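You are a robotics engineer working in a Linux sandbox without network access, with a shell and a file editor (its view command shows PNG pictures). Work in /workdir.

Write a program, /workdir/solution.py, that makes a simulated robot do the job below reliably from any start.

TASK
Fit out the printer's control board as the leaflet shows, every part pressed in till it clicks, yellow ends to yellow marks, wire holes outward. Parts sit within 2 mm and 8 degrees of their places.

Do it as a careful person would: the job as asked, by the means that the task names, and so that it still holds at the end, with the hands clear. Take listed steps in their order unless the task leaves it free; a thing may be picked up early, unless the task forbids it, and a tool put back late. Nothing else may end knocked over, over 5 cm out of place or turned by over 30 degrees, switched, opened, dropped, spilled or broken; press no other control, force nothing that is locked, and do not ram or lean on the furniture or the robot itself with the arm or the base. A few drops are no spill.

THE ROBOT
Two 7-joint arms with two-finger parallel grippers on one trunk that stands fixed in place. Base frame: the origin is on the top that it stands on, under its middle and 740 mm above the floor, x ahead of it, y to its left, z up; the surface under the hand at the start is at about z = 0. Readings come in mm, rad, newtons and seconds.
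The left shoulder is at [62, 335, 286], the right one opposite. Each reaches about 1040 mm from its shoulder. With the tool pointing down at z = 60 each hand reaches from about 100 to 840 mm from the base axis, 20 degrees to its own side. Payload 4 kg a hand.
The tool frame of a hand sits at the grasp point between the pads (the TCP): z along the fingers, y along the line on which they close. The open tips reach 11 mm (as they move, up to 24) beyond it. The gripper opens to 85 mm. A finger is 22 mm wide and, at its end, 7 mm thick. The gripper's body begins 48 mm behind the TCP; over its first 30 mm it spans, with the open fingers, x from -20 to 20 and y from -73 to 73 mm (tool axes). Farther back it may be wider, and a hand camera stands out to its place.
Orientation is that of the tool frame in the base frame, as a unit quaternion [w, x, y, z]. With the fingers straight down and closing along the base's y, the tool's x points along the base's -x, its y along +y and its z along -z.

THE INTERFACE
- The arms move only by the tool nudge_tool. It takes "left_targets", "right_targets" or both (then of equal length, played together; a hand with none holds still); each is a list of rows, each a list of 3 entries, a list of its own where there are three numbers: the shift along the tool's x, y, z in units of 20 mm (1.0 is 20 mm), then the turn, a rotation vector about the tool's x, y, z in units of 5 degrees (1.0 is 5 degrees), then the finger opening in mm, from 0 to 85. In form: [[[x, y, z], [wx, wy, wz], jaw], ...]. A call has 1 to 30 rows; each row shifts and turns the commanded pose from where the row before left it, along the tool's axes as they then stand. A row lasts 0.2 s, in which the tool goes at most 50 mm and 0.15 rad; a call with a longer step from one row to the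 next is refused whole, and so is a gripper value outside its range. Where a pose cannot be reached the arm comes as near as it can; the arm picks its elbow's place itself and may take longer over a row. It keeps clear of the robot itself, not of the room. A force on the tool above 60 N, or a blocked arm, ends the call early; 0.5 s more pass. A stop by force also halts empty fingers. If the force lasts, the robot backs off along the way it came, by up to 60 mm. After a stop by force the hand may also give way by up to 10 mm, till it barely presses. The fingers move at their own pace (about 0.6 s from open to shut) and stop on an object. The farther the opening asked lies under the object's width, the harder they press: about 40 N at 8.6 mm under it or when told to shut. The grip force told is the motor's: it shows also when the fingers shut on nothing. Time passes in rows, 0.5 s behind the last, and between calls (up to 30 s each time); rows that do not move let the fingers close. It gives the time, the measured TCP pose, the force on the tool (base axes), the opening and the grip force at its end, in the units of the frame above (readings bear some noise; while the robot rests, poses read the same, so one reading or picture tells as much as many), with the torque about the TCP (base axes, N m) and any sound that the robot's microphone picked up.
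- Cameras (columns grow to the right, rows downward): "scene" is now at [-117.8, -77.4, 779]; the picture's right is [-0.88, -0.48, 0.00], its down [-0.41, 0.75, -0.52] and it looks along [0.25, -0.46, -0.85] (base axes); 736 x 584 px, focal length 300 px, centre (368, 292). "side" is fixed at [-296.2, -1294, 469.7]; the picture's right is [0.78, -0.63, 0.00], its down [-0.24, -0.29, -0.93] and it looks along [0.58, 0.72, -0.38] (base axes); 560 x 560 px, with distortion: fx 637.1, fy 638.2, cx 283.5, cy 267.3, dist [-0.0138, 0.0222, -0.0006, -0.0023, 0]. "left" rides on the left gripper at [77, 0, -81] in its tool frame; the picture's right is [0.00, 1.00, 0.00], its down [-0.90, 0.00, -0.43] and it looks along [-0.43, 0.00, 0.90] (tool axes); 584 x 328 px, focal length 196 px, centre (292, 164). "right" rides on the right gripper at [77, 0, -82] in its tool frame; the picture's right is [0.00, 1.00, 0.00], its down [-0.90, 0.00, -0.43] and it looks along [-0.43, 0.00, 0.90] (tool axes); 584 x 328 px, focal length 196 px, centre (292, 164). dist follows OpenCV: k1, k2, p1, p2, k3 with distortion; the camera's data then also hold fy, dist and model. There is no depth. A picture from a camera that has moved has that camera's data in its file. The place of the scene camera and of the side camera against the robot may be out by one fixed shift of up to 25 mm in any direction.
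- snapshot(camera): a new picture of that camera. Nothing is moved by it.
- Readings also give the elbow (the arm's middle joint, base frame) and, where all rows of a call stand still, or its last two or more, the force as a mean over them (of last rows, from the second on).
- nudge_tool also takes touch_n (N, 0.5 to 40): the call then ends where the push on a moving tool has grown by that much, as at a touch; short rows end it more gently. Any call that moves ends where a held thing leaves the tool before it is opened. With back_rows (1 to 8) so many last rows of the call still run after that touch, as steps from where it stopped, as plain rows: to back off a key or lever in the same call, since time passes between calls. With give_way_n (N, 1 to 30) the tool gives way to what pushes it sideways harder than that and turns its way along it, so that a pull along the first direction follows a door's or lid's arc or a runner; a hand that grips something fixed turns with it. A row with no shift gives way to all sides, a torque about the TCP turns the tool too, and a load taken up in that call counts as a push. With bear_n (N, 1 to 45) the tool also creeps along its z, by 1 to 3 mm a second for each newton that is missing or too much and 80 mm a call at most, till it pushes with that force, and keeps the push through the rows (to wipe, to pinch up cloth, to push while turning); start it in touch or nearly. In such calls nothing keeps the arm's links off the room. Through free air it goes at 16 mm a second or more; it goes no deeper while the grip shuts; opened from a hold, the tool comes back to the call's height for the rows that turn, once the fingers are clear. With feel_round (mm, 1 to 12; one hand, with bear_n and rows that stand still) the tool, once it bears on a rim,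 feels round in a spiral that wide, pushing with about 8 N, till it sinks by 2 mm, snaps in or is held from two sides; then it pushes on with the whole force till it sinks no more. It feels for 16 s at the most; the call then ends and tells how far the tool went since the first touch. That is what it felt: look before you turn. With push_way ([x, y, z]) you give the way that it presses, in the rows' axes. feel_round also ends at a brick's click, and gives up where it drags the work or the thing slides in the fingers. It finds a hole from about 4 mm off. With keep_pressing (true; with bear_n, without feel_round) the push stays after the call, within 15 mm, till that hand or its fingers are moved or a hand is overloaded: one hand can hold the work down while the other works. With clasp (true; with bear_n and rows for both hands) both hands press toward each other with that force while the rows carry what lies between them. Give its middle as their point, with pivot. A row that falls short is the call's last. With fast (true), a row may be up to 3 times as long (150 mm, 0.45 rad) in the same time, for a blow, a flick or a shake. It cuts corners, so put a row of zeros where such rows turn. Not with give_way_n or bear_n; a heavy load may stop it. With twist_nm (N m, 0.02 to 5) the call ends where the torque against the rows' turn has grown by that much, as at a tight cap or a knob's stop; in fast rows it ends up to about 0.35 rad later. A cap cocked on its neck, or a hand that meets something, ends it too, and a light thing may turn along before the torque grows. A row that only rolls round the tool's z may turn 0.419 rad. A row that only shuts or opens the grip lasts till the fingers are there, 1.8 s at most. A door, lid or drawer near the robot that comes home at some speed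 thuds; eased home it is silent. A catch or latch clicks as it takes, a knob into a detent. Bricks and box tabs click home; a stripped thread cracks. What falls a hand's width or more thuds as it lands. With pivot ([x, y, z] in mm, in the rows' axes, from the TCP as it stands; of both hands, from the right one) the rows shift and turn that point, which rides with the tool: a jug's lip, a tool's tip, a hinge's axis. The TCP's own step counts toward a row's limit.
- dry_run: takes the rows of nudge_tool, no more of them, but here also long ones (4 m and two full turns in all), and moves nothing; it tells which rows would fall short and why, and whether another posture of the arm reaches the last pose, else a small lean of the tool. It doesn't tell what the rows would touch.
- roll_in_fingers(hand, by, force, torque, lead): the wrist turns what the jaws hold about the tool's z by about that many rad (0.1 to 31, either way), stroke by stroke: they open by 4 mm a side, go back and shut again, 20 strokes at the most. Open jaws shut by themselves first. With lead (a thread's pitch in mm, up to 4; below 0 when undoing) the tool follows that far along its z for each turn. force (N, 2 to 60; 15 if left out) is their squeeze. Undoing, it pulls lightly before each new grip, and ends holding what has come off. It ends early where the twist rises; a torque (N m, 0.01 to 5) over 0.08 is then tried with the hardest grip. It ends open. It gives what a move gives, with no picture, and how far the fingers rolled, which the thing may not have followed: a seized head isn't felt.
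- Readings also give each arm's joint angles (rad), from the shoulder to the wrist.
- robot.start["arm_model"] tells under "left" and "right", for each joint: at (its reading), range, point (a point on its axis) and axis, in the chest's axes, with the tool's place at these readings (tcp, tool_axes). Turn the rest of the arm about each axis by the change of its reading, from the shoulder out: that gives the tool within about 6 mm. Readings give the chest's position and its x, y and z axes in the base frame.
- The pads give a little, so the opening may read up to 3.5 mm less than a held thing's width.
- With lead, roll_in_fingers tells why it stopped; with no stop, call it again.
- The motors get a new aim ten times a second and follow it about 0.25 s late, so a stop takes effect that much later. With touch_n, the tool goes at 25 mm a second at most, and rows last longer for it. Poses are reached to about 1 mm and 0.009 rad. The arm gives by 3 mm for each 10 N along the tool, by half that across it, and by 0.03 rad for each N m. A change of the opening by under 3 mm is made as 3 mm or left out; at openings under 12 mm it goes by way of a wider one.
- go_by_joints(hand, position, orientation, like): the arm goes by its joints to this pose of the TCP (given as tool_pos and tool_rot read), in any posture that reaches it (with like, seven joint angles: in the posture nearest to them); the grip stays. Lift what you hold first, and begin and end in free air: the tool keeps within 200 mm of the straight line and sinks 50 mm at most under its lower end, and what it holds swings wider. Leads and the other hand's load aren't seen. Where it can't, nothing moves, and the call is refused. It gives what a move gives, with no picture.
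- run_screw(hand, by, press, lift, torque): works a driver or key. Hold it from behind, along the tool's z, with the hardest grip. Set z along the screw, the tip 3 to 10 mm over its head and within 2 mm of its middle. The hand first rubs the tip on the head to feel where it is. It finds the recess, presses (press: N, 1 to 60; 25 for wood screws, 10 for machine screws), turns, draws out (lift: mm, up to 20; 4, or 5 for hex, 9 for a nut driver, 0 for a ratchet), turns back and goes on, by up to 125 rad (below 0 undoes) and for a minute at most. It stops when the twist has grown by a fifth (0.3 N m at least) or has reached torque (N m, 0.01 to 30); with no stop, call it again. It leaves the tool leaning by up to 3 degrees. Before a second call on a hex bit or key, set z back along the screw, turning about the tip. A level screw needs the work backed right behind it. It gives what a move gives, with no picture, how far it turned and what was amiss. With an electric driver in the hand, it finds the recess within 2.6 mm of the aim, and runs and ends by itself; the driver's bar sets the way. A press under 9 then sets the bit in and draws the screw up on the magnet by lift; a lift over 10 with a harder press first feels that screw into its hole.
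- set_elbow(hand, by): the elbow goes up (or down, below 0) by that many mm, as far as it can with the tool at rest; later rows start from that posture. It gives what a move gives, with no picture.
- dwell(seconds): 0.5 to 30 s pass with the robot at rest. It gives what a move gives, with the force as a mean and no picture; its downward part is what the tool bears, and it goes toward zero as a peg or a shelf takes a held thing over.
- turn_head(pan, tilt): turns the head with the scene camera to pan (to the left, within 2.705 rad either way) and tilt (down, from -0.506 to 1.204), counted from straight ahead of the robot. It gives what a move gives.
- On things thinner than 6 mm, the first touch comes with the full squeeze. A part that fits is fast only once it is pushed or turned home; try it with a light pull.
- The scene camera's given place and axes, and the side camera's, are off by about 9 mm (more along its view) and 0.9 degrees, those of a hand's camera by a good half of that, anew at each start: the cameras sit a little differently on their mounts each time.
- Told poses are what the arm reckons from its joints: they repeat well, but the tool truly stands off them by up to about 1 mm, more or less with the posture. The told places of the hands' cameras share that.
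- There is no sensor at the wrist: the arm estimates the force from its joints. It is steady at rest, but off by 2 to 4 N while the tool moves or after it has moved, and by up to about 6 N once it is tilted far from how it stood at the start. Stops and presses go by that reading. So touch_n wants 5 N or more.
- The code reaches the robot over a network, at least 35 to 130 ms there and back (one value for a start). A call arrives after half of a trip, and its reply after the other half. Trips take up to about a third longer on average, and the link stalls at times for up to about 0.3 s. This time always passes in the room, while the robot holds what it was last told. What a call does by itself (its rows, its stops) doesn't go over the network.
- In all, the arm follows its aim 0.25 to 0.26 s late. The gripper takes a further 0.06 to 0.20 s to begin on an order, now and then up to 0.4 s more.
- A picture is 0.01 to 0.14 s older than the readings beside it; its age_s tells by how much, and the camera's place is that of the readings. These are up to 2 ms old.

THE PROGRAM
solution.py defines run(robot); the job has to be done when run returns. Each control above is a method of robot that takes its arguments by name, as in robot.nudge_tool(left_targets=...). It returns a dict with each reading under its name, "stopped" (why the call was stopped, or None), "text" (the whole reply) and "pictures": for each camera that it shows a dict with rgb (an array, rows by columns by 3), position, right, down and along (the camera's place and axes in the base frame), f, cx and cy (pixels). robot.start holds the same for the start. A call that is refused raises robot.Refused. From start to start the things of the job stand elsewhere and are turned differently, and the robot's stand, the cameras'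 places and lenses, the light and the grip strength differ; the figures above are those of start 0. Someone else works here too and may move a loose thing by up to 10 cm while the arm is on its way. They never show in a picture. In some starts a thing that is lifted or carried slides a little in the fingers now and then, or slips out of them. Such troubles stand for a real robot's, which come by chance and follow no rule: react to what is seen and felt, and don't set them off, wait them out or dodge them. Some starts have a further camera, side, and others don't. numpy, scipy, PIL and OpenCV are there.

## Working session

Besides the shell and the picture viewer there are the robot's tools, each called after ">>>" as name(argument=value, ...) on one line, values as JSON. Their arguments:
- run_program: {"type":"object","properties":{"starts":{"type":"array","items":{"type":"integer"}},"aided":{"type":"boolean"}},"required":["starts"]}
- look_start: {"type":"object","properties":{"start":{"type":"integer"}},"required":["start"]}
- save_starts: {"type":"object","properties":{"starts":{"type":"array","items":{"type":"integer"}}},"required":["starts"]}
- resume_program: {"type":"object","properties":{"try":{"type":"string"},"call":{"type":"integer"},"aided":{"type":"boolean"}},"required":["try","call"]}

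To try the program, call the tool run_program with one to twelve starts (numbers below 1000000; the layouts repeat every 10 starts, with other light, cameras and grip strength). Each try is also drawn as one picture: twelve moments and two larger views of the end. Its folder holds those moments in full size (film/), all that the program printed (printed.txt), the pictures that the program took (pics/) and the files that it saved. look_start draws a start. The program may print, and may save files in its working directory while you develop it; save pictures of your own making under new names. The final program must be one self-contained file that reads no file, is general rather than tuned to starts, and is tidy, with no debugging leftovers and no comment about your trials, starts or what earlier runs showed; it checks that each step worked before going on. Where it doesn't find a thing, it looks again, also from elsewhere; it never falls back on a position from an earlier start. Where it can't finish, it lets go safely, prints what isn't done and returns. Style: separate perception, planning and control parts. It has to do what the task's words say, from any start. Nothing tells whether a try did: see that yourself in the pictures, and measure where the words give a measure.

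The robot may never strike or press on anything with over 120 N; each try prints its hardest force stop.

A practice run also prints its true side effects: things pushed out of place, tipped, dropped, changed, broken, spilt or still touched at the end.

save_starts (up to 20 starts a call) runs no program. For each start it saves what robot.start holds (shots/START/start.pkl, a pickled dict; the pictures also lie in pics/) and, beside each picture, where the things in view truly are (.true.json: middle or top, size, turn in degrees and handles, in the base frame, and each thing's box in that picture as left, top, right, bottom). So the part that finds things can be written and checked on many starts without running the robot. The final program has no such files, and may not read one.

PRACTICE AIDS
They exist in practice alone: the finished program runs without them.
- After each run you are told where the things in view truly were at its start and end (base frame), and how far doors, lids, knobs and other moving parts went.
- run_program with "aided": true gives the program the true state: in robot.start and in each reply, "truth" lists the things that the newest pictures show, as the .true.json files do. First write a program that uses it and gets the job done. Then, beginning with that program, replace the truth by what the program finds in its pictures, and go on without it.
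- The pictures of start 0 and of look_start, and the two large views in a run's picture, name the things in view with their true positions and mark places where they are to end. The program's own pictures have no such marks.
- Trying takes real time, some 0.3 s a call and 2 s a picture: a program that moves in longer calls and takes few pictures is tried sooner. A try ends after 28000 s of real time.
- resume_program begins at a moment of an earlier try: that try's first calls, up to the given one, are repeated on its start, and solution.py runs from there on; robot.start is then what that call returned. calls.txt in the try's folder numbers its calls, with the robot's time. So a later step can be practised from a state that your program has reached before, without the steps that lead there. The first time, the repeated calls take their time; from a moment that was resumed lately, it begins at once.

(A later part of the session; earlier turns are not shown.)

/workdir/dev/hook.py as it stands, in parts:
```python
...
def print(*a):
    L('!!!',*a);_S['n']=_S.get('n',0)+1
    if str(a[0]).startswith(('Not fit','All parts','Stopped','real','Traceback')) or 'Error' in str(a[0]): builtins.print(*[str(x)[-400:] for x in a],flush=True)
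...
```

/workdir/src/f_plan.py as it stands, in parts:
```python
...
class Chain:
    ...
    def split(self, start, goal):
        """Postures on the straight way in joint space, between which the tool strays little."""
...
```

```bash
cd /workdir && W=700 dev/lg 33.60 1160 1275; W=300 dev/lg 33.50 935 1110 | grep -v " go \|ELBOW"
```

```text
 CONF d123_conf 184 [0. 0.1 -0.] 0.8deg expl 0.72 TRUE radio module d[-0.8 -0.1 -0.] yaw131.0 tilt0
 #852 1567 nu3 r [29.8 -522.9 37.3] F [-0.5 0.3 0.5] g 28.4 t10 _take
 #853 1569 nu3 r [30.1 -522.5 37.4] F [0.2 0.1 1.3] g 15.9 grip<_take
 WAYUP [-11.3 -11.3 1.5] 0.0s
 #854 1570 nu2 r [19. -533.6 38.9] F [0.3 0. 0.5] g 15.9 _lift<_take
 #855 1572 nu5 r [18.8 -532.9 84.4] F [1.2 -1.1 -0.8] g 15.9 _lift<_take
 #857 1578 nu20 r [165.8 -670.2 99.2] F [0. 0.4 -1.2] g 15.9 _carry<_c
 ELBOW plan 645 was 639 now 639 tool 0.0
 CARRY True 203mm 138deg 0.7s [-1.2, 0.6, -0.3, 2.0, 0.6, 0.9, 0.5]
 view 185 _read_hold<_check_hold
 HAND d124_hand 185 [0.4 -0.2 0.3 0.1 0.6 -0.1] expl 0.82 0.2s TRUE radio module d[1.5 -0.4 -0.3] yaw-90.0 tilt0
 #860 1580 nu5 r [254.6 -549.7 95.7] F [0.6 -2.2 -0.4] g 15.9 _carry<_c
 ELBOW plan 640 was 643 now 643 tool 0.0
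 CARRY True 150mm 1deg 0.6s [-0.9, 0.6, -0.4, 2.1, 0.5, 1.0, 0.2]
 view 186 _aim<_insert
 BOARD 186 [0. -0.1 0.1 0. -0.1 -0.] 0.3s
 #862 1582 nu4 r [254.3 -550. 78.6] F [-0.9 -0.8 -0.4] g 15.9 t11 feel_along<_aim
 view 187 _aim<_insert
 BOARD 187 [-0.4 0.1 -0.1 -0. -0.1 -0.] 0.5s
 #864 1584 nu1 r [254.5 -549.9 76.8] F [-0.9 -1. -0.3] g 15.9 t11 feel_along<_aim
 #865 1584 nu1 r [254. -549.2 75.2] F [-1. -1.1 -0.3] g 15.9 t11 _aim<_insert
 #866 1585 nu1 r [254.5 -550.3 73.] F [-0.1 -1.7 0.1] g 15.9 t11 _aim<_insert
 depth -1.3 at [0.1 -0.5 7.3 0.2 -0.1 -0.1]
 #867 1586 nu4 r [255.8 -550. 67.5] F [1. -0.7 10.3] g 15.9 {'bear_n': 15.0} press<press
 PRESS [1.3 0.3 -5.5] 0.3deg None None
 depth 4.2 at [1.5 -0.4 1.8 -0.1 -0.1 0.1]
 depth 4.2 at [1.5 -0.4 1.8 -0.1 -0.1 0.1]
 #868 1588 nu4 r [256.5 -549.7 63.3] F [2.1 -1.5 32.1] g 15.9 {'bear_n': 34.0} press<press
 PRESS [0.7 0.3 -4.2] 0.4deg None None
 depth 8.4 at [2.2 -0.3 -2.4 -0.4 -0.1 0.2]
 #869 1589 nu4 r [256.5 -549.7 63.3] F [2.2 -1.6 32.4] g 15.9 {'bear_n': 34.0} press<press
 PRESS [0. 0. 0.] 0.0deg None None
 #870 1590 nu1 r [256.5 -549.7 63.2] F [1.9 -1.4 26.] g 15.9 ease<_insert
 #871 1591 nu1 r [256.5 -549.7 63.2] F [1.4 0.2 23.5] g 15.9 ease<_insert
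 #872 1591 nu1 r [256.5 -549.7 63.2] F [-0.4 -0.4 18.4] g 15.9 ease<_insert
 #873 1593 nu4 r [255.8 -549.2 88.9] F [0.1 0.7 -3.6] g 15.9 draw_back<_insert
 #874 1594 nu1 r [256. -548.9 94.9] F [0.6 -0.4 -2.4] g 15.9 draw_back<_insert
 #876 1597 nu10 r [128.4 -535.2 85.1] F [0.7 -0.8 -0.8] g 15.9 _carry<_c
 ELBOW plan 635 was 646 now 646 tool 0.0
 #877 1600 nu11 r [29.3 -522.2 62.2] F [0.6 -1. 0.2] g 15.9 _carry<_c
 ELBOW plan 644 was 656 now 656 tool 0.0
 CARRY True 230mm 139deg 1.1s [-1.9, 0.5, 0.1, 2.4, -0.3, 0.6, -0.1]
 view 188 _read_hold<_lay_down
 HAND d125_hand 188 [-0.2 -0. -0.1 0.1 1.8 -0.2] expl 0.51 0.2s TRUE radio module d[0. 0.2 5.4] yaw131.0 tilt13
 #879 1603 nu9 r [29.9 -522.8 37.5] F [1. -1.5 0.7] g 15.9 t10 feel_along<_lower
 #881 1606 nu5 r [21.8 -530.9 71.2] F [0.3 -0.4 0.2] g 28.1 draw_back<_release
 view 189 _confirm<_lay_down
 CONF d126_conf 189 [0.8 0.2 -0.] 1.3deg expl 0.63 TRUE radio module d[1.8 1.5 -0.1] yaw128.0 tilt0
!!! RADIO: the radio module did not click in
 #887 1614 go r [138.8 -642.6 140.] F [1.9 0.2 0.9] g 85.3 _g<swing
 #888 1617 go r [113.3 -559.2 107.1] F [1.6 -1.7 -1.2] g 85.3 _g<swing
 REC d127_rec [190, 191, 192] lean [43. -512. 8.] up [-0. -0. 1.] [('radio mo', 0.56, 3150), ('radio mo', 0.33, 4794), ('radio mo', 0.26, 5261)] 10.0s TRUE radio module d[0. -0. -0.] yaw128.0 tilt0
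 MOVE d128_plan RADIO radio module [43. -512. 8.] right h1 tilt 24>24 cost 3.0 [4. 4.] SEAT 0.4s pad [-3.8 0. 26.1]
 #894 1634 nu2 r [-14.6 -603.5 115.1] F [2. -0.4 -1.3] g 27.5 _reach
 #895 1642 go r [-28.1 -649.8 155.7] F [0.3 1.1 -0.7] g 27.5 _g<swing
 #896 1649 go r [25.2 -526.5 121.7] F [1.2 -1. 0.3] g 27.5 _g<swing
 #897 1650 nu2 r [25.5 -525.4 71.5] F [1. -2.6 1.] g 27.5 _reach
 view 193 _confirm<_take
 CONF d129_conf 193 [-0.7 0.9 0.] 0.3deg expl 0.66 TRUE radio module d[0.7 -0.9 -0.] yaw128.0 tilt0
 #899 1653 nu7 r [35.1 -516.9 37.9] F [1.2 -1. 1.5] g 27.5 t11 feel_along<_get_round
 view 194 _confirm<_take
 CONF d130_conf 194 [0.3 0.1 -0.] 0.7deg expl 0.68 TRUE radio module d[0.4 -1. -0.] yaw128.0 tilt0
 #901 1654 nu3 r [35. -516.9 38.2] F [1. -0.9 1.7] g 15.9 grip<_take
 #902 1656 nu5 r [34.9 -516.6 83.9] F [2.1 -0.5 1.3] g 15.9 _lift<_take
 #904 1660 nu12 r [51.1 -571. 84.2] F [0.6 0.7 -0.5] g 15.9 _carry<_c
 ELBOW plan 635 was 642 now 642 tool 0.0
 #905 1663 nu10 r [66.4 -625.8 85.1] F [1.3 -0.4 -0.9] g 15.9 _carry<_c
 ELBOW plan 634 was 628 now 628 tool 0.0
 #906 1666 nu12 r [85. -691.3 100.] F [2.2 0.8 -1.] g 15.9 _carry<_c
 #907 1668 se r [84.5 -690.3 99.8] F [2.1 -0.4 -1.7] g 15.9 hold_elbow_up<_h
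 ELBOW plan 645 was 590 now 644 tool 1.1
 CARRY True 182mm 141deg 1.5s [-1.0, 0.5, 0.2, 2.0, 0.4, 0.8, -2.2]
 view 195 _read_hold<_check_hold
 HAND d131_hand 195 [0.2 -0.2 0.5 -0.1 2.5 0.] expl 0.74 0.2s TRUE radio module d[-0.1 -0.4 -0.1] yaw-90.0 tilt1
 #910 1671 nu7 r [250.1 -549.9 97.8] F [1.1 -0.3 -0.3] g 15.9 _carry<_c
 ELBOW plan 651 was 651 now 651 tool 0.0
 CARRY True 217mm 2deg 0.7s [-0.5, 0.5, 0.1, 2.1, 0.2, 0.9, -2.6]
 view 196 _aim<_insert
 BOARD 196 [0.1 -0.2 -0.1 -0. -0.1 -0.1] 0.2s
 #912 1673 nu4 r [249.3 -549.8 80.2] F [0.8 -0.9 0.] g 15.9 t11 feel_along<_aim
 view 197 _aim<_insert
 BOARD 197 [0.3 -0.5 0. -0. -0.1 0.1] 0.3s
 #914 1674 nu1 r [250. -549.5 77.6] F [1. -0.7 -0.5] g 15.9 t11 feel_along<_aim
 #915 1675 nu1 r [248.7 -550.1 76.7] F [1.6 -0.3 0.2] g 15.9 t11 _aim<_insert
 #916 1676 nu1 r [249.4 -550. 75.5] F [0.9 0.7 2.3] g 15.9 t11 _aim<_insert
 depth -2.7 at [-0.1 -0.1 8.7 -0.1 0.2 -0.1]
 #917 1677 nu4 r [249.7 -550. 74.7] F [-0.8 1.2 16.] g 15.9 {'bear_n': 15.0} press<press
 PRESS [0.3 0. -0.8] 0.0deg None None
 depth -1.9 at [0.2 -0.1 7.9 -0.1 0.2 -0.1]
 #918 1683 nu4 r [248.8 -552.6 71.8] F [-0.2 -0.6 -0.9] g 5.1 {'bear_n': 18.0, 'feel_round': 2.5} STOP: the force on the tool passed its limit at 60 N (the readings are from after the stop); the commanded pose is now the measured one {'the right tool went since the first touch': [-0.9, -2.8, -2.9], 'stopped in row 4 (right hand)': 'the force on the tool passed its limit at 60 N (the readings are from after the stop); the commanded pose is now the measured one'} press<press
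 #919 1685 nu3 r [248.7 -552.4 71.8] F [-0.3 -0.6 -1.1] g 0.0 grip<press
!!! RADIO: the right hand lost its part
 #924 1694 go r [409.5 -642. 176.6] F [0.5 -0.2 0.] g 84.8 _g<swing
 #925 1698 go r [414.1 -739.8 253.1] F [1.5 -0.4 -0.9] g 84.8 _g<swing
 #926 1703 go r [322.6 -732.3 162.8] F [1.8 -0.3 0.1] g 84.8 _g<swing
 #927 1708 go r [244.8 -699.5 107.5] F [2.3 1.1 -0.4] g 84.8 _g<swing
 BOARD 200 [0.2 0.3 -0. 0. -0. 0.1] 0.3s
 depth -0.1 at [0.4 -0.1 6.1 -0.1 0.3 -0.1]
 #658 1199 nu4 r [252.5 -549.3 66.7] F [-2.8 -2.6 1.7] g 16.1 {'bear_n': 18.0, 'feel_round': 2.0} STOP: it sank and bears again, or is held from two sides; the commanded pose is now the measured one {'the right tool went since the first touch': [1.7, 1.1, -6.0], 'stopped in row 4 (right hand)': 'it 
 PRESS [1.8 1.3 -6.2] 2.0deg None STOP: it sank and bears again, or is held from two sides; the commanded pose is now the measured one
 depth 6.1 at [2.2 0.1 -0.1 -2.2 0.3 -0.3]
 #659 1200 nu4 r [252.6 -549.6 65.5] F [-3.3 -5.3 32.7] g 16.1 {'bear_n': 34.0} press<press
 PRESS [0.1 -0.3 -1.2] 0.4deg None None
 depth 7.3 at [2.2 -0.4 -1.3 -2.5 0.6 -0.1]
 #660 1202 nu4 r [252.6 -549.7 65.4] F [-3.6 -5. 34.8] g 16.1 {'bear_n': 34.0} press<press
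 PRESS [0. -0.1 -0.1] 0.0deg None None
 #661 1203 nu1 r [252.6 -549.6 65.4] F [-0.3 -3.4 26.7] g 16.1 ease<_insert
 #662 1204 nu1 r [252.6 -549.6 65.4] F [-0.5 -1.9 23.2] g 16.1 ease<_insert
 #663 1204 nu1 r [252.6 -549.7 65.3] F [-0.7 -0.4 17.9] g 16.1 ease<_insert
 #664 1206 nu5 r [250.7 -549.2 90.5] F [0.7 -1.8 2.9] g 16.1 draw_back<_insert
 #665 1207 nu1 r [253.1 -549.9 97.5] F [-0.1 -2. 2.5] g 16.1 draw_back<_insert
 #667 1211 nu11 r [118.8 -531.5 85.5] F [-1.6 -0.7 1.8] g 16.1 _carry<_c
 #668 1213 nu9 r [38.5 -518.5 63.3] F [-1.4 -1.6 0.] g 16.1 _carry<_c
 CARRY True 220mm 130deg 0.8s [-1.4, 0.6, 0.8, 2.3, -0.6, 0.9, -2.8]
 view 136 _read_hold<_lay_down
 HAND d103_hand 136 [0. 0.1 -0.1 0. 1.3 -0.] expl 0.78 0.2s TRUE radio module d[1.1 1.3 4.1] yaw139.0 tilt14
 #670 1216 nu9 r [37.9 -518.6 38.6] F [0.7 -0.5 1.] g 16.1 t10 feel_along<_lower
 #672 1219 nu5 r [29.2 -528.4 71.3] F [-0.6 -1.1 -1.8] g 28.1 draw_back<_release
 view 137 _confirm<_lay_down
 CONF d104_conf 137 [1.8 2.8 -0.] 0.2deg expl 0.70 TRUE radio module d[1.7 0.8 -0.1] yaw139.0 tilt0
!!! RADIO: the radio module did not click in
 REC d105_rec [138, 139, 140] [47.5 -507.5 7.8] up [-0. 0. 1.] [('radio mo', 0.66, 2088), ('radio mo', 0.38, 3929), ('radio mo', 0.45, 4223)] 2.1s TRUE radio module d[0.5 0.5 0.2] yaw139.0 tilt0
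 MOVE d106_plan RADIO radio module [47.5 -507.5 7.8] right h1 tilt 24>24 cost 2.9 [4. 4.] SEAT 0.4s pad [3.8 0. 26.1]
 #687 1251 nu2 r [108.2 -611.7 116.5] F [-1.6 -0.7 -1.5] g 28.1 _reach
 #690 1262 nu2 r [33. -524.6 70.8] F [-0.7 -1.4 -1.4] g 28.1 _reach
 view 141 _confirm<_take
 CONF d107_conf 141 [-0.1 -0.6 -0.] 0.2deg expl 0.65 TRUE radio module d[0.6 1.1 0.2] yaw139.0 tilt0
 #692 1265 nu7 r [41.2 -515.1 38.3] F [0.1 -1.2 1.1] g 28.1 t11 feel_along<_get_round
 view 142 _confirm<_take
 CONF d108_conf 142 [-0. -0.2 -0.] 0.5deg expl 0.50 TRUE radio module d[0.6 1.3 0.2] yaw139.0 tilt0
 #694 1267 nu3 r [41. -515.5 38.6] F [0. -1.3 1.7] g 16.1 grip<_take
 #695 1268 nu5 r [41.2 -515.5 83.3] F [-1.1 -0.4 -2.6] g 16.1 _lift<_take
 #697 1272 nu12 r [154.1 -496.5 86.] F [-3.3 -1.3 -0.9] g 16.1 _carry<_c
 #698 1275 nu9 r [252.9 -477.9 135.5] F [-0.4 -2.8 1.1] g 16.1 _carry<_c
 CARRY True 221mm 130deg 0.6s [-1.1, 0.6, -1.0, 2.1, 0.6, 1.2, -0.2]
 view 143 _read_hold<_check_hold
 HAND d109_hand 143 [-0.3 -0.2 0.3 0.2 -0.7 -0.1] expl 0.85 0.2s TRUE radio module d[-0.5 0.9 0.3] yaw-91.0 tilt1
 #701 1278 nu5 r [250. -550.9 96.2] F [-1.9 -1.5 1.4] g 16.1 _carry<_c
 CARRY True 82mm 1deg 0.5s [-1.2, 0.7, -0.9, 2.0, 0.7, 1.2, -0.1]
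 view 144 _aim<_insert
 BOARD 144 [-0.3 0.2 0. -0. -0. 0.] 0.4s
 #703 1280 nu4 r [250.6 -550.5 79.5] F [-0.9 -1.3 0.8] g 16.1 t11 feel_along<_aim
 view 145 _aim<_insert
 BOARD 145 [-0.4 0. -0.2 -0.1 -0. 0.] 0.6s
 #705 1281 nu1 r [250.6 -550.4 77.6] F [0.3 -0.8 0.1] g 16.1 t11 feel_along<_aim
 #706 1282 nu1 r [250.2 -550.8 76.1] F [-0.5 -0.6 1.3] g 16.1 t11 _aim<_insert
 #707 1283 nu1 r [250.7 -550.7 74.7] F [-0.3 0.7 1.3] g 16.1 t11 _aim<_insert
 depth -1.9 at [0.7 -0.2 7.9 -0.3 -0.2 0.]
 #708 1284 nu4 r [251. -550.6 70.3] F [0. -0.4 12.2] g 16.1 {'bear_n': 15.0} press<press
 PRESS [0.3 0.1 -4.4] 0.3deg None None
 depth 2.5 at [0.9 -0.2 3.5 -0.5 -0.1 0.]
 depth 2.5 at [0.9 -0.2 3.5 -0.5 -0.1 0.]
 #709 1286 nu4 r [252.4 -550.3 65.1] F [1.2 -1.1 30.9] g 16.1 {'bear_n': 34.0} press<press
 PRESS [1.4 0.3 -5.2] 0.3deg None None
 depth 7.7 at [2.4 -0.1 -1.7 -0.7 -0.2 0.1]
 #710 1287 nu4 r [252.2 -550.3 64.7] F [0.6 -0.5 37.6] g 16.1 {'bear_n': 37.0} press<press
 PRESS [-0.2 0. -0.4] 0.0deg None None
 #711 1288 nu1 r [252.1 -550.4 64.7] F [0.9 0.7 28.2] g 16.1 ease<_insert
 #712 1289 nu1 r [252.1 -550.4 64.7] F [1.1 0.5 25.6] g 16.1 ease<_insert
 #713 1290 nu1 r [252.1 -550.5 64.7] F [-0.7 0.9 20.7] g 16.1 ease<_insert
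 #714 1291 nu5 r [250.5 -551.2 90.5] F [0. -2. -0.9] g 16.1 draw_back<_insert
 #715 1292 nu1 r [251.9 -550.3 96.6] F [0. -3. 0.7] g 16.1 draw_back<_insert
 #717 1296 nu11 r [121.4 -527.5 86.3] F [-0.1 1.4 -1.5] g 16.1 _carry<_c
 #718 1298 nu8 r [40.7 -515.6 63.7] F [-0.1 -0.1 -1.8] g 16.1 _carry<_c
 CARRY True 216mm 130deg 0.8s [-2.2, 0.6, -0.4, 2.3, 0.1, 0.7, -0.5]
 view 146 _read_hold<_lay_down
 HAND d110_hand 146 [-3.1 -0.1 -2.1 -0.1 -7. 0.2] expl 0.74 0.2s TRUE radio module d[0.8 2. 4.] yaw140.0 tilt11
 #720 1301 nu9 r [41.6 -514.6 37.8] F [-1.1 0. -1.] g 16.1 t10 feel_along<_lower
 #722 1304 nu5 r [33. -525.5 70.9] F [-0.6 -0.3 0.] g 28.1 draw_back<_release
 view 147 _confirm<_lay_down
 CONF d111_conf 147 [0.2 0.7 -0.] 0.5deg expl 0.56 TRUE radio module d[0.5 1.4 -0.1] yaw140.0 tilt0
!!! RADIO: the radio module did not click in
 LOST [-38.7 -638.8 9.]
 REC d112_rec [148, 149, 150] [50.2 -504.9 7.9] up [-0. 0. 1.] [('radio mo', 0.6, 1719), ('radio mo', 0.3, 3467), ('radio mo', 0.27, 3571)] 2.1s TRUE radio module d[-0.2 0.9 0.1] yaw140.0 tilt0
 MOVE rough d113_shift radio module [50.2 -504.9 7.9] right tilt 30 w 27.6 cost 3.8 [116. -476.] 3.9s TRUE radio module d[-0.2 0.9 0.1] yaw140.0 tilt0
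 #736 1332 nu3 r [67.6 -522.9 59.3] F [-1.5 -0.5 0.2] g 39.5 _reach
 #737 1334 nu7 r [56.1 -509.9 27.3] F [-2. -0.5 1.6] g 39.5 t11 feel_along<_get_round
 #738 1336 nu3 r [56.1 -510. 27.4] F [-1.9 -0.2 1.5] g 26.5 grip<_take
 #739 1338 nu5 r [56.1 -510.2 72.7] F [-2. -0.9 0.7] g 26.5 _lift<_take
 #741 1340 nu5 r [118.3 -483.9 53.1] F [-1.3 -0.3 -0.4] g 26.5 _carry<_c
 CARRY True 71mm 30deg 0.5s [-0.9, 0.7, 0.4, 2.3, -0.3, 0.8, -2.8]
 #742 1342 nu9 r [118.2 -483.2 27.3] F [-2.4 -1.6 0.3] g 26.5 t10 feel_along<_lower
 #744 1346 nu5 r [121.8 -499.3 58.9] F [-3. -1.7 0.8] g 40.0 draw_back<_release
 REC d114_rec [151, 152, 153] [116.4 -475.4 8.] up [-0. 0. 1.] [('radio mo', 0.64, 1523), ('radio mo', 0.26, 2855), ('radio mo', 0.29, 3327)] 2.3s TRUE radio module d[0.6 1.4 0.] yaw103.0 tilt0
 MOVE d115_plan RADIO radio module [116.4 -475.4 8.] right h1 tilt 52>52 cost 5.1 [4. 4.] SEAT 2.6s pad [-9. 0. 24.1]
 #758 1381 nu2 r [181.1 -609.6 117.6] F [-2.3 -0.9 -2.7] g 27.6 _reach
 #761 1386 nu2 r [76.1 -484.7 58.2] F [0.8 -1.5 -0.7] g 27.6 _reach
 view 154 _confirm<_take
 CONF d116_conf 154 [-0.5 0.7 0.] 0.1deg expl 0.81 TRUE radio module d[1.1 0.7 0.] yaw103.0 tilt0
 #763 1389 nu7 r [100.7 -478.6 34.2] F [0.5 0.4 1.3] g 27.6 t11 feel_along<_get_round
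 view 155 _confirm<_take
 CONF d117_conf 155 [0.5 0.3 -0.] 0.1deg expl 0.75 TRUE radio module d[0.6 0.4 0.] yaw103.0 tilt0
 #765 1390 nu2 r [100.6 -478.4 34.6] F [0.7 0.8 1.2] g 27.6 t10 _take
 #766 1392 nu3 r [100.6 -478.4 34.5] F [0.6 0.7 1.1] g 16.1 grip<_take
 #767 1393 nu5 r [101. -477.6 80.] F [0.5 -1.2 -1.8] g 16.1 _lift<_take
 #769 1400 nu24 r [126.9 -500. 97.3] F [-0.7 -2. 1.4] g 16.1 _carry<_c
 CARRY True 38mm 167deg 1.1s [-1.0, 0.9, -0.7, 2.2, 0.7, 1.4, 2.8]
 view 156 _read_hold<_check_hold
 HAND d118_hand 156 [-0.1 -0. 0.1 -0.1 -0.2 0.2] expl 0.84 0.2s TRUE radio module d[0. 0.6 -0.5] yaw-90.0 tilt0
 #772 1403 nu5 r [257.8 -551. 93.8] F [-2. -0.7 4.2] g 16.1 _carry<_c
 CARRY True 140mm 0deg 0.9s [-0.9, 1.0, -0.7, 1.7, 0.7, 1.7, 3.0]
 view 157 _aim<_insert
 BOARD 157 [-0.6 0. 0.3 -0.1 -0.3 0.1] 0.3s
 #774 1405 nu4 r [256. -550.6 76.1] F [-2.1 -2.3 3.] g 16.1 t11 feel_along<_aim
 view 158 _aim<_insert
 BOARD 158 [-0.8 -0. 0.1 -0.1 -0.2 0.1] 0.5s
 #776 1407 nu1 r [256.3 -550.7 74.] F [-1.5 -2.5 3.6] g 16.1 t11 feel_along<_aim
 #777 1408 nu1 r [256.4 -550.7 73.1] F [-0.9 -1.9 3.5] g 16.1 t11 _aim<_insert
 #778 1409 nu1 r [256.4 -550.5 70.5] F [-1.3 -1.8 5.] g 16.1 t11 _aim<_insert
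 depth -1.5 at [-0.3 0. 7.5 0.3 0.1 0.1]
 #779 1410 nu4 r [256.8 -550.7 68.3] F [-1.1 -2.1 15.] g 16.1 {'bear_n': 15.0} press<press
 PRESS [0.4 -0.2 -2.2] 0.4deg None None
 depth 0.6 at [-0.1 -0.1 5.4 0.4 0.5 0.1]
 #780 1417 nu4 r [257.2 -550.6 63.6] F [-2.8 -3.6 1.7] g 16.1 {'bear_n': 18.0, 'feel_round': 3.0} STOP: it sank and bears again, or is held from two sides; the commanded pose is now the measured one {'the right tool went since the first touch': [0.4, 0.0, -4.8], 'heard': 'snap', 'stopped in row 4 (r
 PRESS [0.4 0.1 -4.7] 0.6deg snap STOP: it sank and bears again, or is held from two sides; the commanded pose is now the measured one
 depth 5.5 at [0.5 -0. 0.5 0.2 0. -0.1]
 depth 5.5 at [0.5 -0. 0.5 0.2 0. -0.1]
 final [0.5 -0. 0.5 0.2 0. -0.1] open 6.0
```

```bash
cd /workdir && cat > dev/st_seat.py <<'E'
import re,glob,collections,sys
S=collections.defaultdict(lambda:[0,0,[]])
for f in sorted(glob.glob('/workdir/runs/0[23]*/log.txt')):
    n=int(f.split('/')[-2][:3])
    if n<int(sys.argv[1]): continue
    cur=None
    for l in open(f):
        if l.startswith(' MOVE') or l.startswith('!!!'):
            if cur and cur[2]:
                ok=cur[3]
                S[cur[0]][0]+=1;S[cur[0]][1]+=not ok
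                if not ok:S[cur[0]][2].append(f.split('/')[-2][1:3]+'.'+f.split('start')[1].split('/')[0]+':'+cur[1])
            cur=None
            m=re.match(r' MOVE d\d+_plan (\S+( END)?) (.*?) \[.*\] (left|right) (h\d) tilt (\d+)>(\d+).*SEAT.*pad (.*)',l)
            if m: cur=[(re.sub(r'\d+ A |stepper |extruder |narrow |wide ','',m[3]),m[5]),f't{m[7]}',False,False]
        if cur:
            if 'PRESS' in l or "'bear_n'" in l: cur[2]=True
            if 'snap' in l: cur[3]=True
for k in sorted(S): print(k,S[k][0],S[k][1],' '.join(S[k][2]))
E
python3 dev/st_seat.py 22; cat src/g_grasp.py
```

```text
('driver', 'h0') 81 5 28.35:t32 28.49:t48 33.51:t36 33.52:t48 33.79:t36
('driver', 'h1') 34 0 
('fan bridge', 'h0') 21 0 
('fuse', 'h0') 66 0 
('radio module', 'h0') 4 4 24.19:t12 24.9:t12 25.19:t12 25.39:t12
('radio module', 'h1') 12 6 28.30:t24 33.50:t24 33.50:t24 33.58:t0 33.60:t20 33.60:t24
('radio module', 'h2') 21 3 23.39:t4 23.9:t4 26.39:t4
('relay', 'h0') 23 2 28.36:t40 33.56:t36
('terminal block', 'h0') 43 0 
('terminal block', 'h1') 41 0 


# ======================================================================================
# Planning: grasps
# ======================================================================================

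CELL = 0.4
ACROSS, ALONG = np.arange(-17, 17.01, CELL), np.arange(-8, 24, CELL)
BOX_EDGES = np.array([(a, b) for a in range(8) for b in range(a) if a ^ b in (1, 2, 4)])
APPROACHES = np.arange(0, 360, 4)
MOST_TILT = 70


def grip_frame(handle, approach):
    """Tool axes at the handle's middle, in the part's frame."""
    y = np.eye(3)[handle.axis]
    z = turn(y, approach)[:3, :3] @ (EX if handle.axis == 2 else -EZ)
    return pose(np.c_[np.cross(y, z), y, z], handle.middle)


def sections(corners, near, far):
    """Outlines (x, z) of what boxes have between y = near and y = far."""
    a, b = corners[:, BOX_EDGES[:, 0]], corners[:, BOX_EDGES[:, 1]]
    run = b[..., 1] - a[..., 1]
    cuts = np.sort((np.array([near, far]) - a[..., 1:2]) / np.where(np.abs(run) < 1e-6, 1e-6, run)[..., None])
    inside = (cuts[..., 1] > 0) & (cuts[..., 0] < 1)
    points = (a[:, :, None] + np.clip(cuts, 0, 1)[..., None] * (b - a)[:, :, None])[..., ::2]
    return [cv2.convexHull(p[keep].reshape(-1, 2).astype(np.float32))[:, 0] for p, keep in zip(points, inside) if keep.any()]


class PadMap:
    """For one way of closing, maps over the pad's place: its middle line ACROSS and its tip ALONG the tool."""

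    ORIGIN = np.array([ACROSS[0] - 16, ALONG[0] - 42])
    SIZE = (int((np.ptp(ALONG) + 47) / CELL), int((np.ptp(ACROSS) + 32) / CELL))
    PAD = (int(PAD_WIDTH / CELL), int(PAD_LENGTH / CELL))

    @classmethod
    def paint(cls, outlines, approach):
        image = np.zeros(cls.SIZE, np.uint8)
        rot = turn(EY, -approach)[:3:2, :3:2]
        for outline in outlines:
            points = (outline @ rot.T - cls.ORIGIN) / CELL * 8
            cv2.fillConvexPoly(image, np.rint(points).astype(np.int32), 1, cv2.LINE_8, 3)
        return image

    @classmethod
    def _cut(cls, image):
        left, top = np.rint((np.array([ACROSS[0], ALONG[0]]) - cls.ORIGIN) / CELL).astype(int)
        return image[top:top + len(ALONG), left:left + len(ACROSS)]

    @classmethod
    def clearance(cls, outlines, approach):
        distance = cv2.distanceTransform(1 - cls.paint(outlines, approach), cv2.DIST_L2, 3) * CELL
        kernel = np.ones(cls.PAD[::-1], np.uint8)
        return np.minimum(cls._cut(cv2.erode(distance, kernel, anchor=(cls.PAD[0] // 2, cls.PAD[1] - 1))), 4.0)

    @classmethod
    def sums(cls, image):
        anchor = (cls.PAD[0] // 2, cls.PAD[1] - 1)
        return cls._cut(cv2.boxFilter(image.astype(np.float32), -1, cls.PAD, anchor=anchor, normalize=False)) * CELL ** 2


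def finger_outlines(handle, corners, opening, first=0.4):
    """Outlines of the boxes (corners in the part's frame) that lie in the way of either finger."""
    corners = apply(inverse(grip_frame(handle, 0)), corners)
    near, far = handle.width / 2 + first, handle.width / 2 + opening + PAD_THICK + 0.8
    return sections(corners, near, far) + sections(corners, -far, -near)


@dataclass
class Grasp:
    """Where the tool is in the part's frame when the fingers hold it."""
    handle: Handle
    tool: np.ndarray
    cost: float
    margins: tuple = ()

    def flipped(self):
        return Grasp(self.handle, self.tool @ turn(EZ, 180), self.cost, self.margins)


@functools.lru_cache(maxsize=None)
def hold_cost(kind, handle, approach):
    """How poorly the pads would hold, for each of their places."""
    frame = inverse(grip_frame(handle, 0))
    face = sections(apply(frame, np.where(CORNER_BITS, handle.high, handle.low))[None], -1, 1)
    image = PadMap.paint(face, approach)
    area = PadMap.sums(image)
    own = PadMap.clearance(finger_outlines(handle, kind.shape.corners, 3), approach)
    cost = 60 / (area + 1) + 0.02 * np.abs(ACROSS) + margin_cost(own + 0.3)
    return np.where(area > 9, cost, np.inf).astype(np.float16)


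def margin_cost(margin):
    return np.where(margin > 0.5, 1.5 * np.maximum(2.2 - margin, 0) ** 2 - 0.05 * margin + 0.2, np.inf)


def tilt_of(tool):
    return np.degrees(np.arccos(np.clip(-tool[..., 2, 2], -1, 1)))


def grasps(kind, ends, fitted=None):
    """The grasps that suit a part at all of the ends, best first. An end is (pose, solids, opening).

    If the last end is a seat, `fitted` gives the parts on the board, which the fingers should keep well off.
    """
    def in_the_way(handle, at, solids, opening, margin=0.0):
        corners = solids.near(apply(at, handle.middle), 60).corners(margin)
        return finger_outlines(handle, apply(inverse(at), corners), opening, -0.5)
    found = []
    for handle in kind.handles:
        lever = np.linalg.norm((handle.middle - kind.weight_at)[:2])
        tilts = np.array([[tilt_of(at @ grip_frame(handle, a)) for a in APPROACHES] for at, _, _ in ends])
        usable = np.flatnonzero(tilts.max(0) <= MOST_TILT)
        if not len(usable) or (fitted and lever > 20):
            continue
        outlines = [in_the_way(handle, *end) for end in ends]
        neighbours = fitted and in_the_way(handle, ends[-1][0], fitted, ends[-1][2], 1.0)
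        for i in usable:
            margins = [PadMap.clearance(o, APPROACHES[i]) for o in outlines]
            cost = hold_cost(kind, handle, APPROACHES[i]) + sum(margin_cost(m) for m in margins)
            if neighbours:
                cost = cost + 0.6 * np.maximum(3.5 - PadMap.clearance(neighbours, APPROACHES[i]), 0) ** 2
            row, column = np.unravel_index(cost.argmin(), cost.shape)
            if np.isfinite(cost[row, column]):
                tool = grip_frame(handle, APPROACHES[i]) @ shift(ACROSS[column], 0, ALONG[row] - tip_reach(handle.width))
                found.append(Grasp(handle, tool, cost[row, column] + lever / 80 + ((tilts[:, i] / 60) ** 2).sum(),
                                   tuple(m[row, column] for m in margins)))
    return sorted(found, key=lambda grasp: grasp.cost)
```

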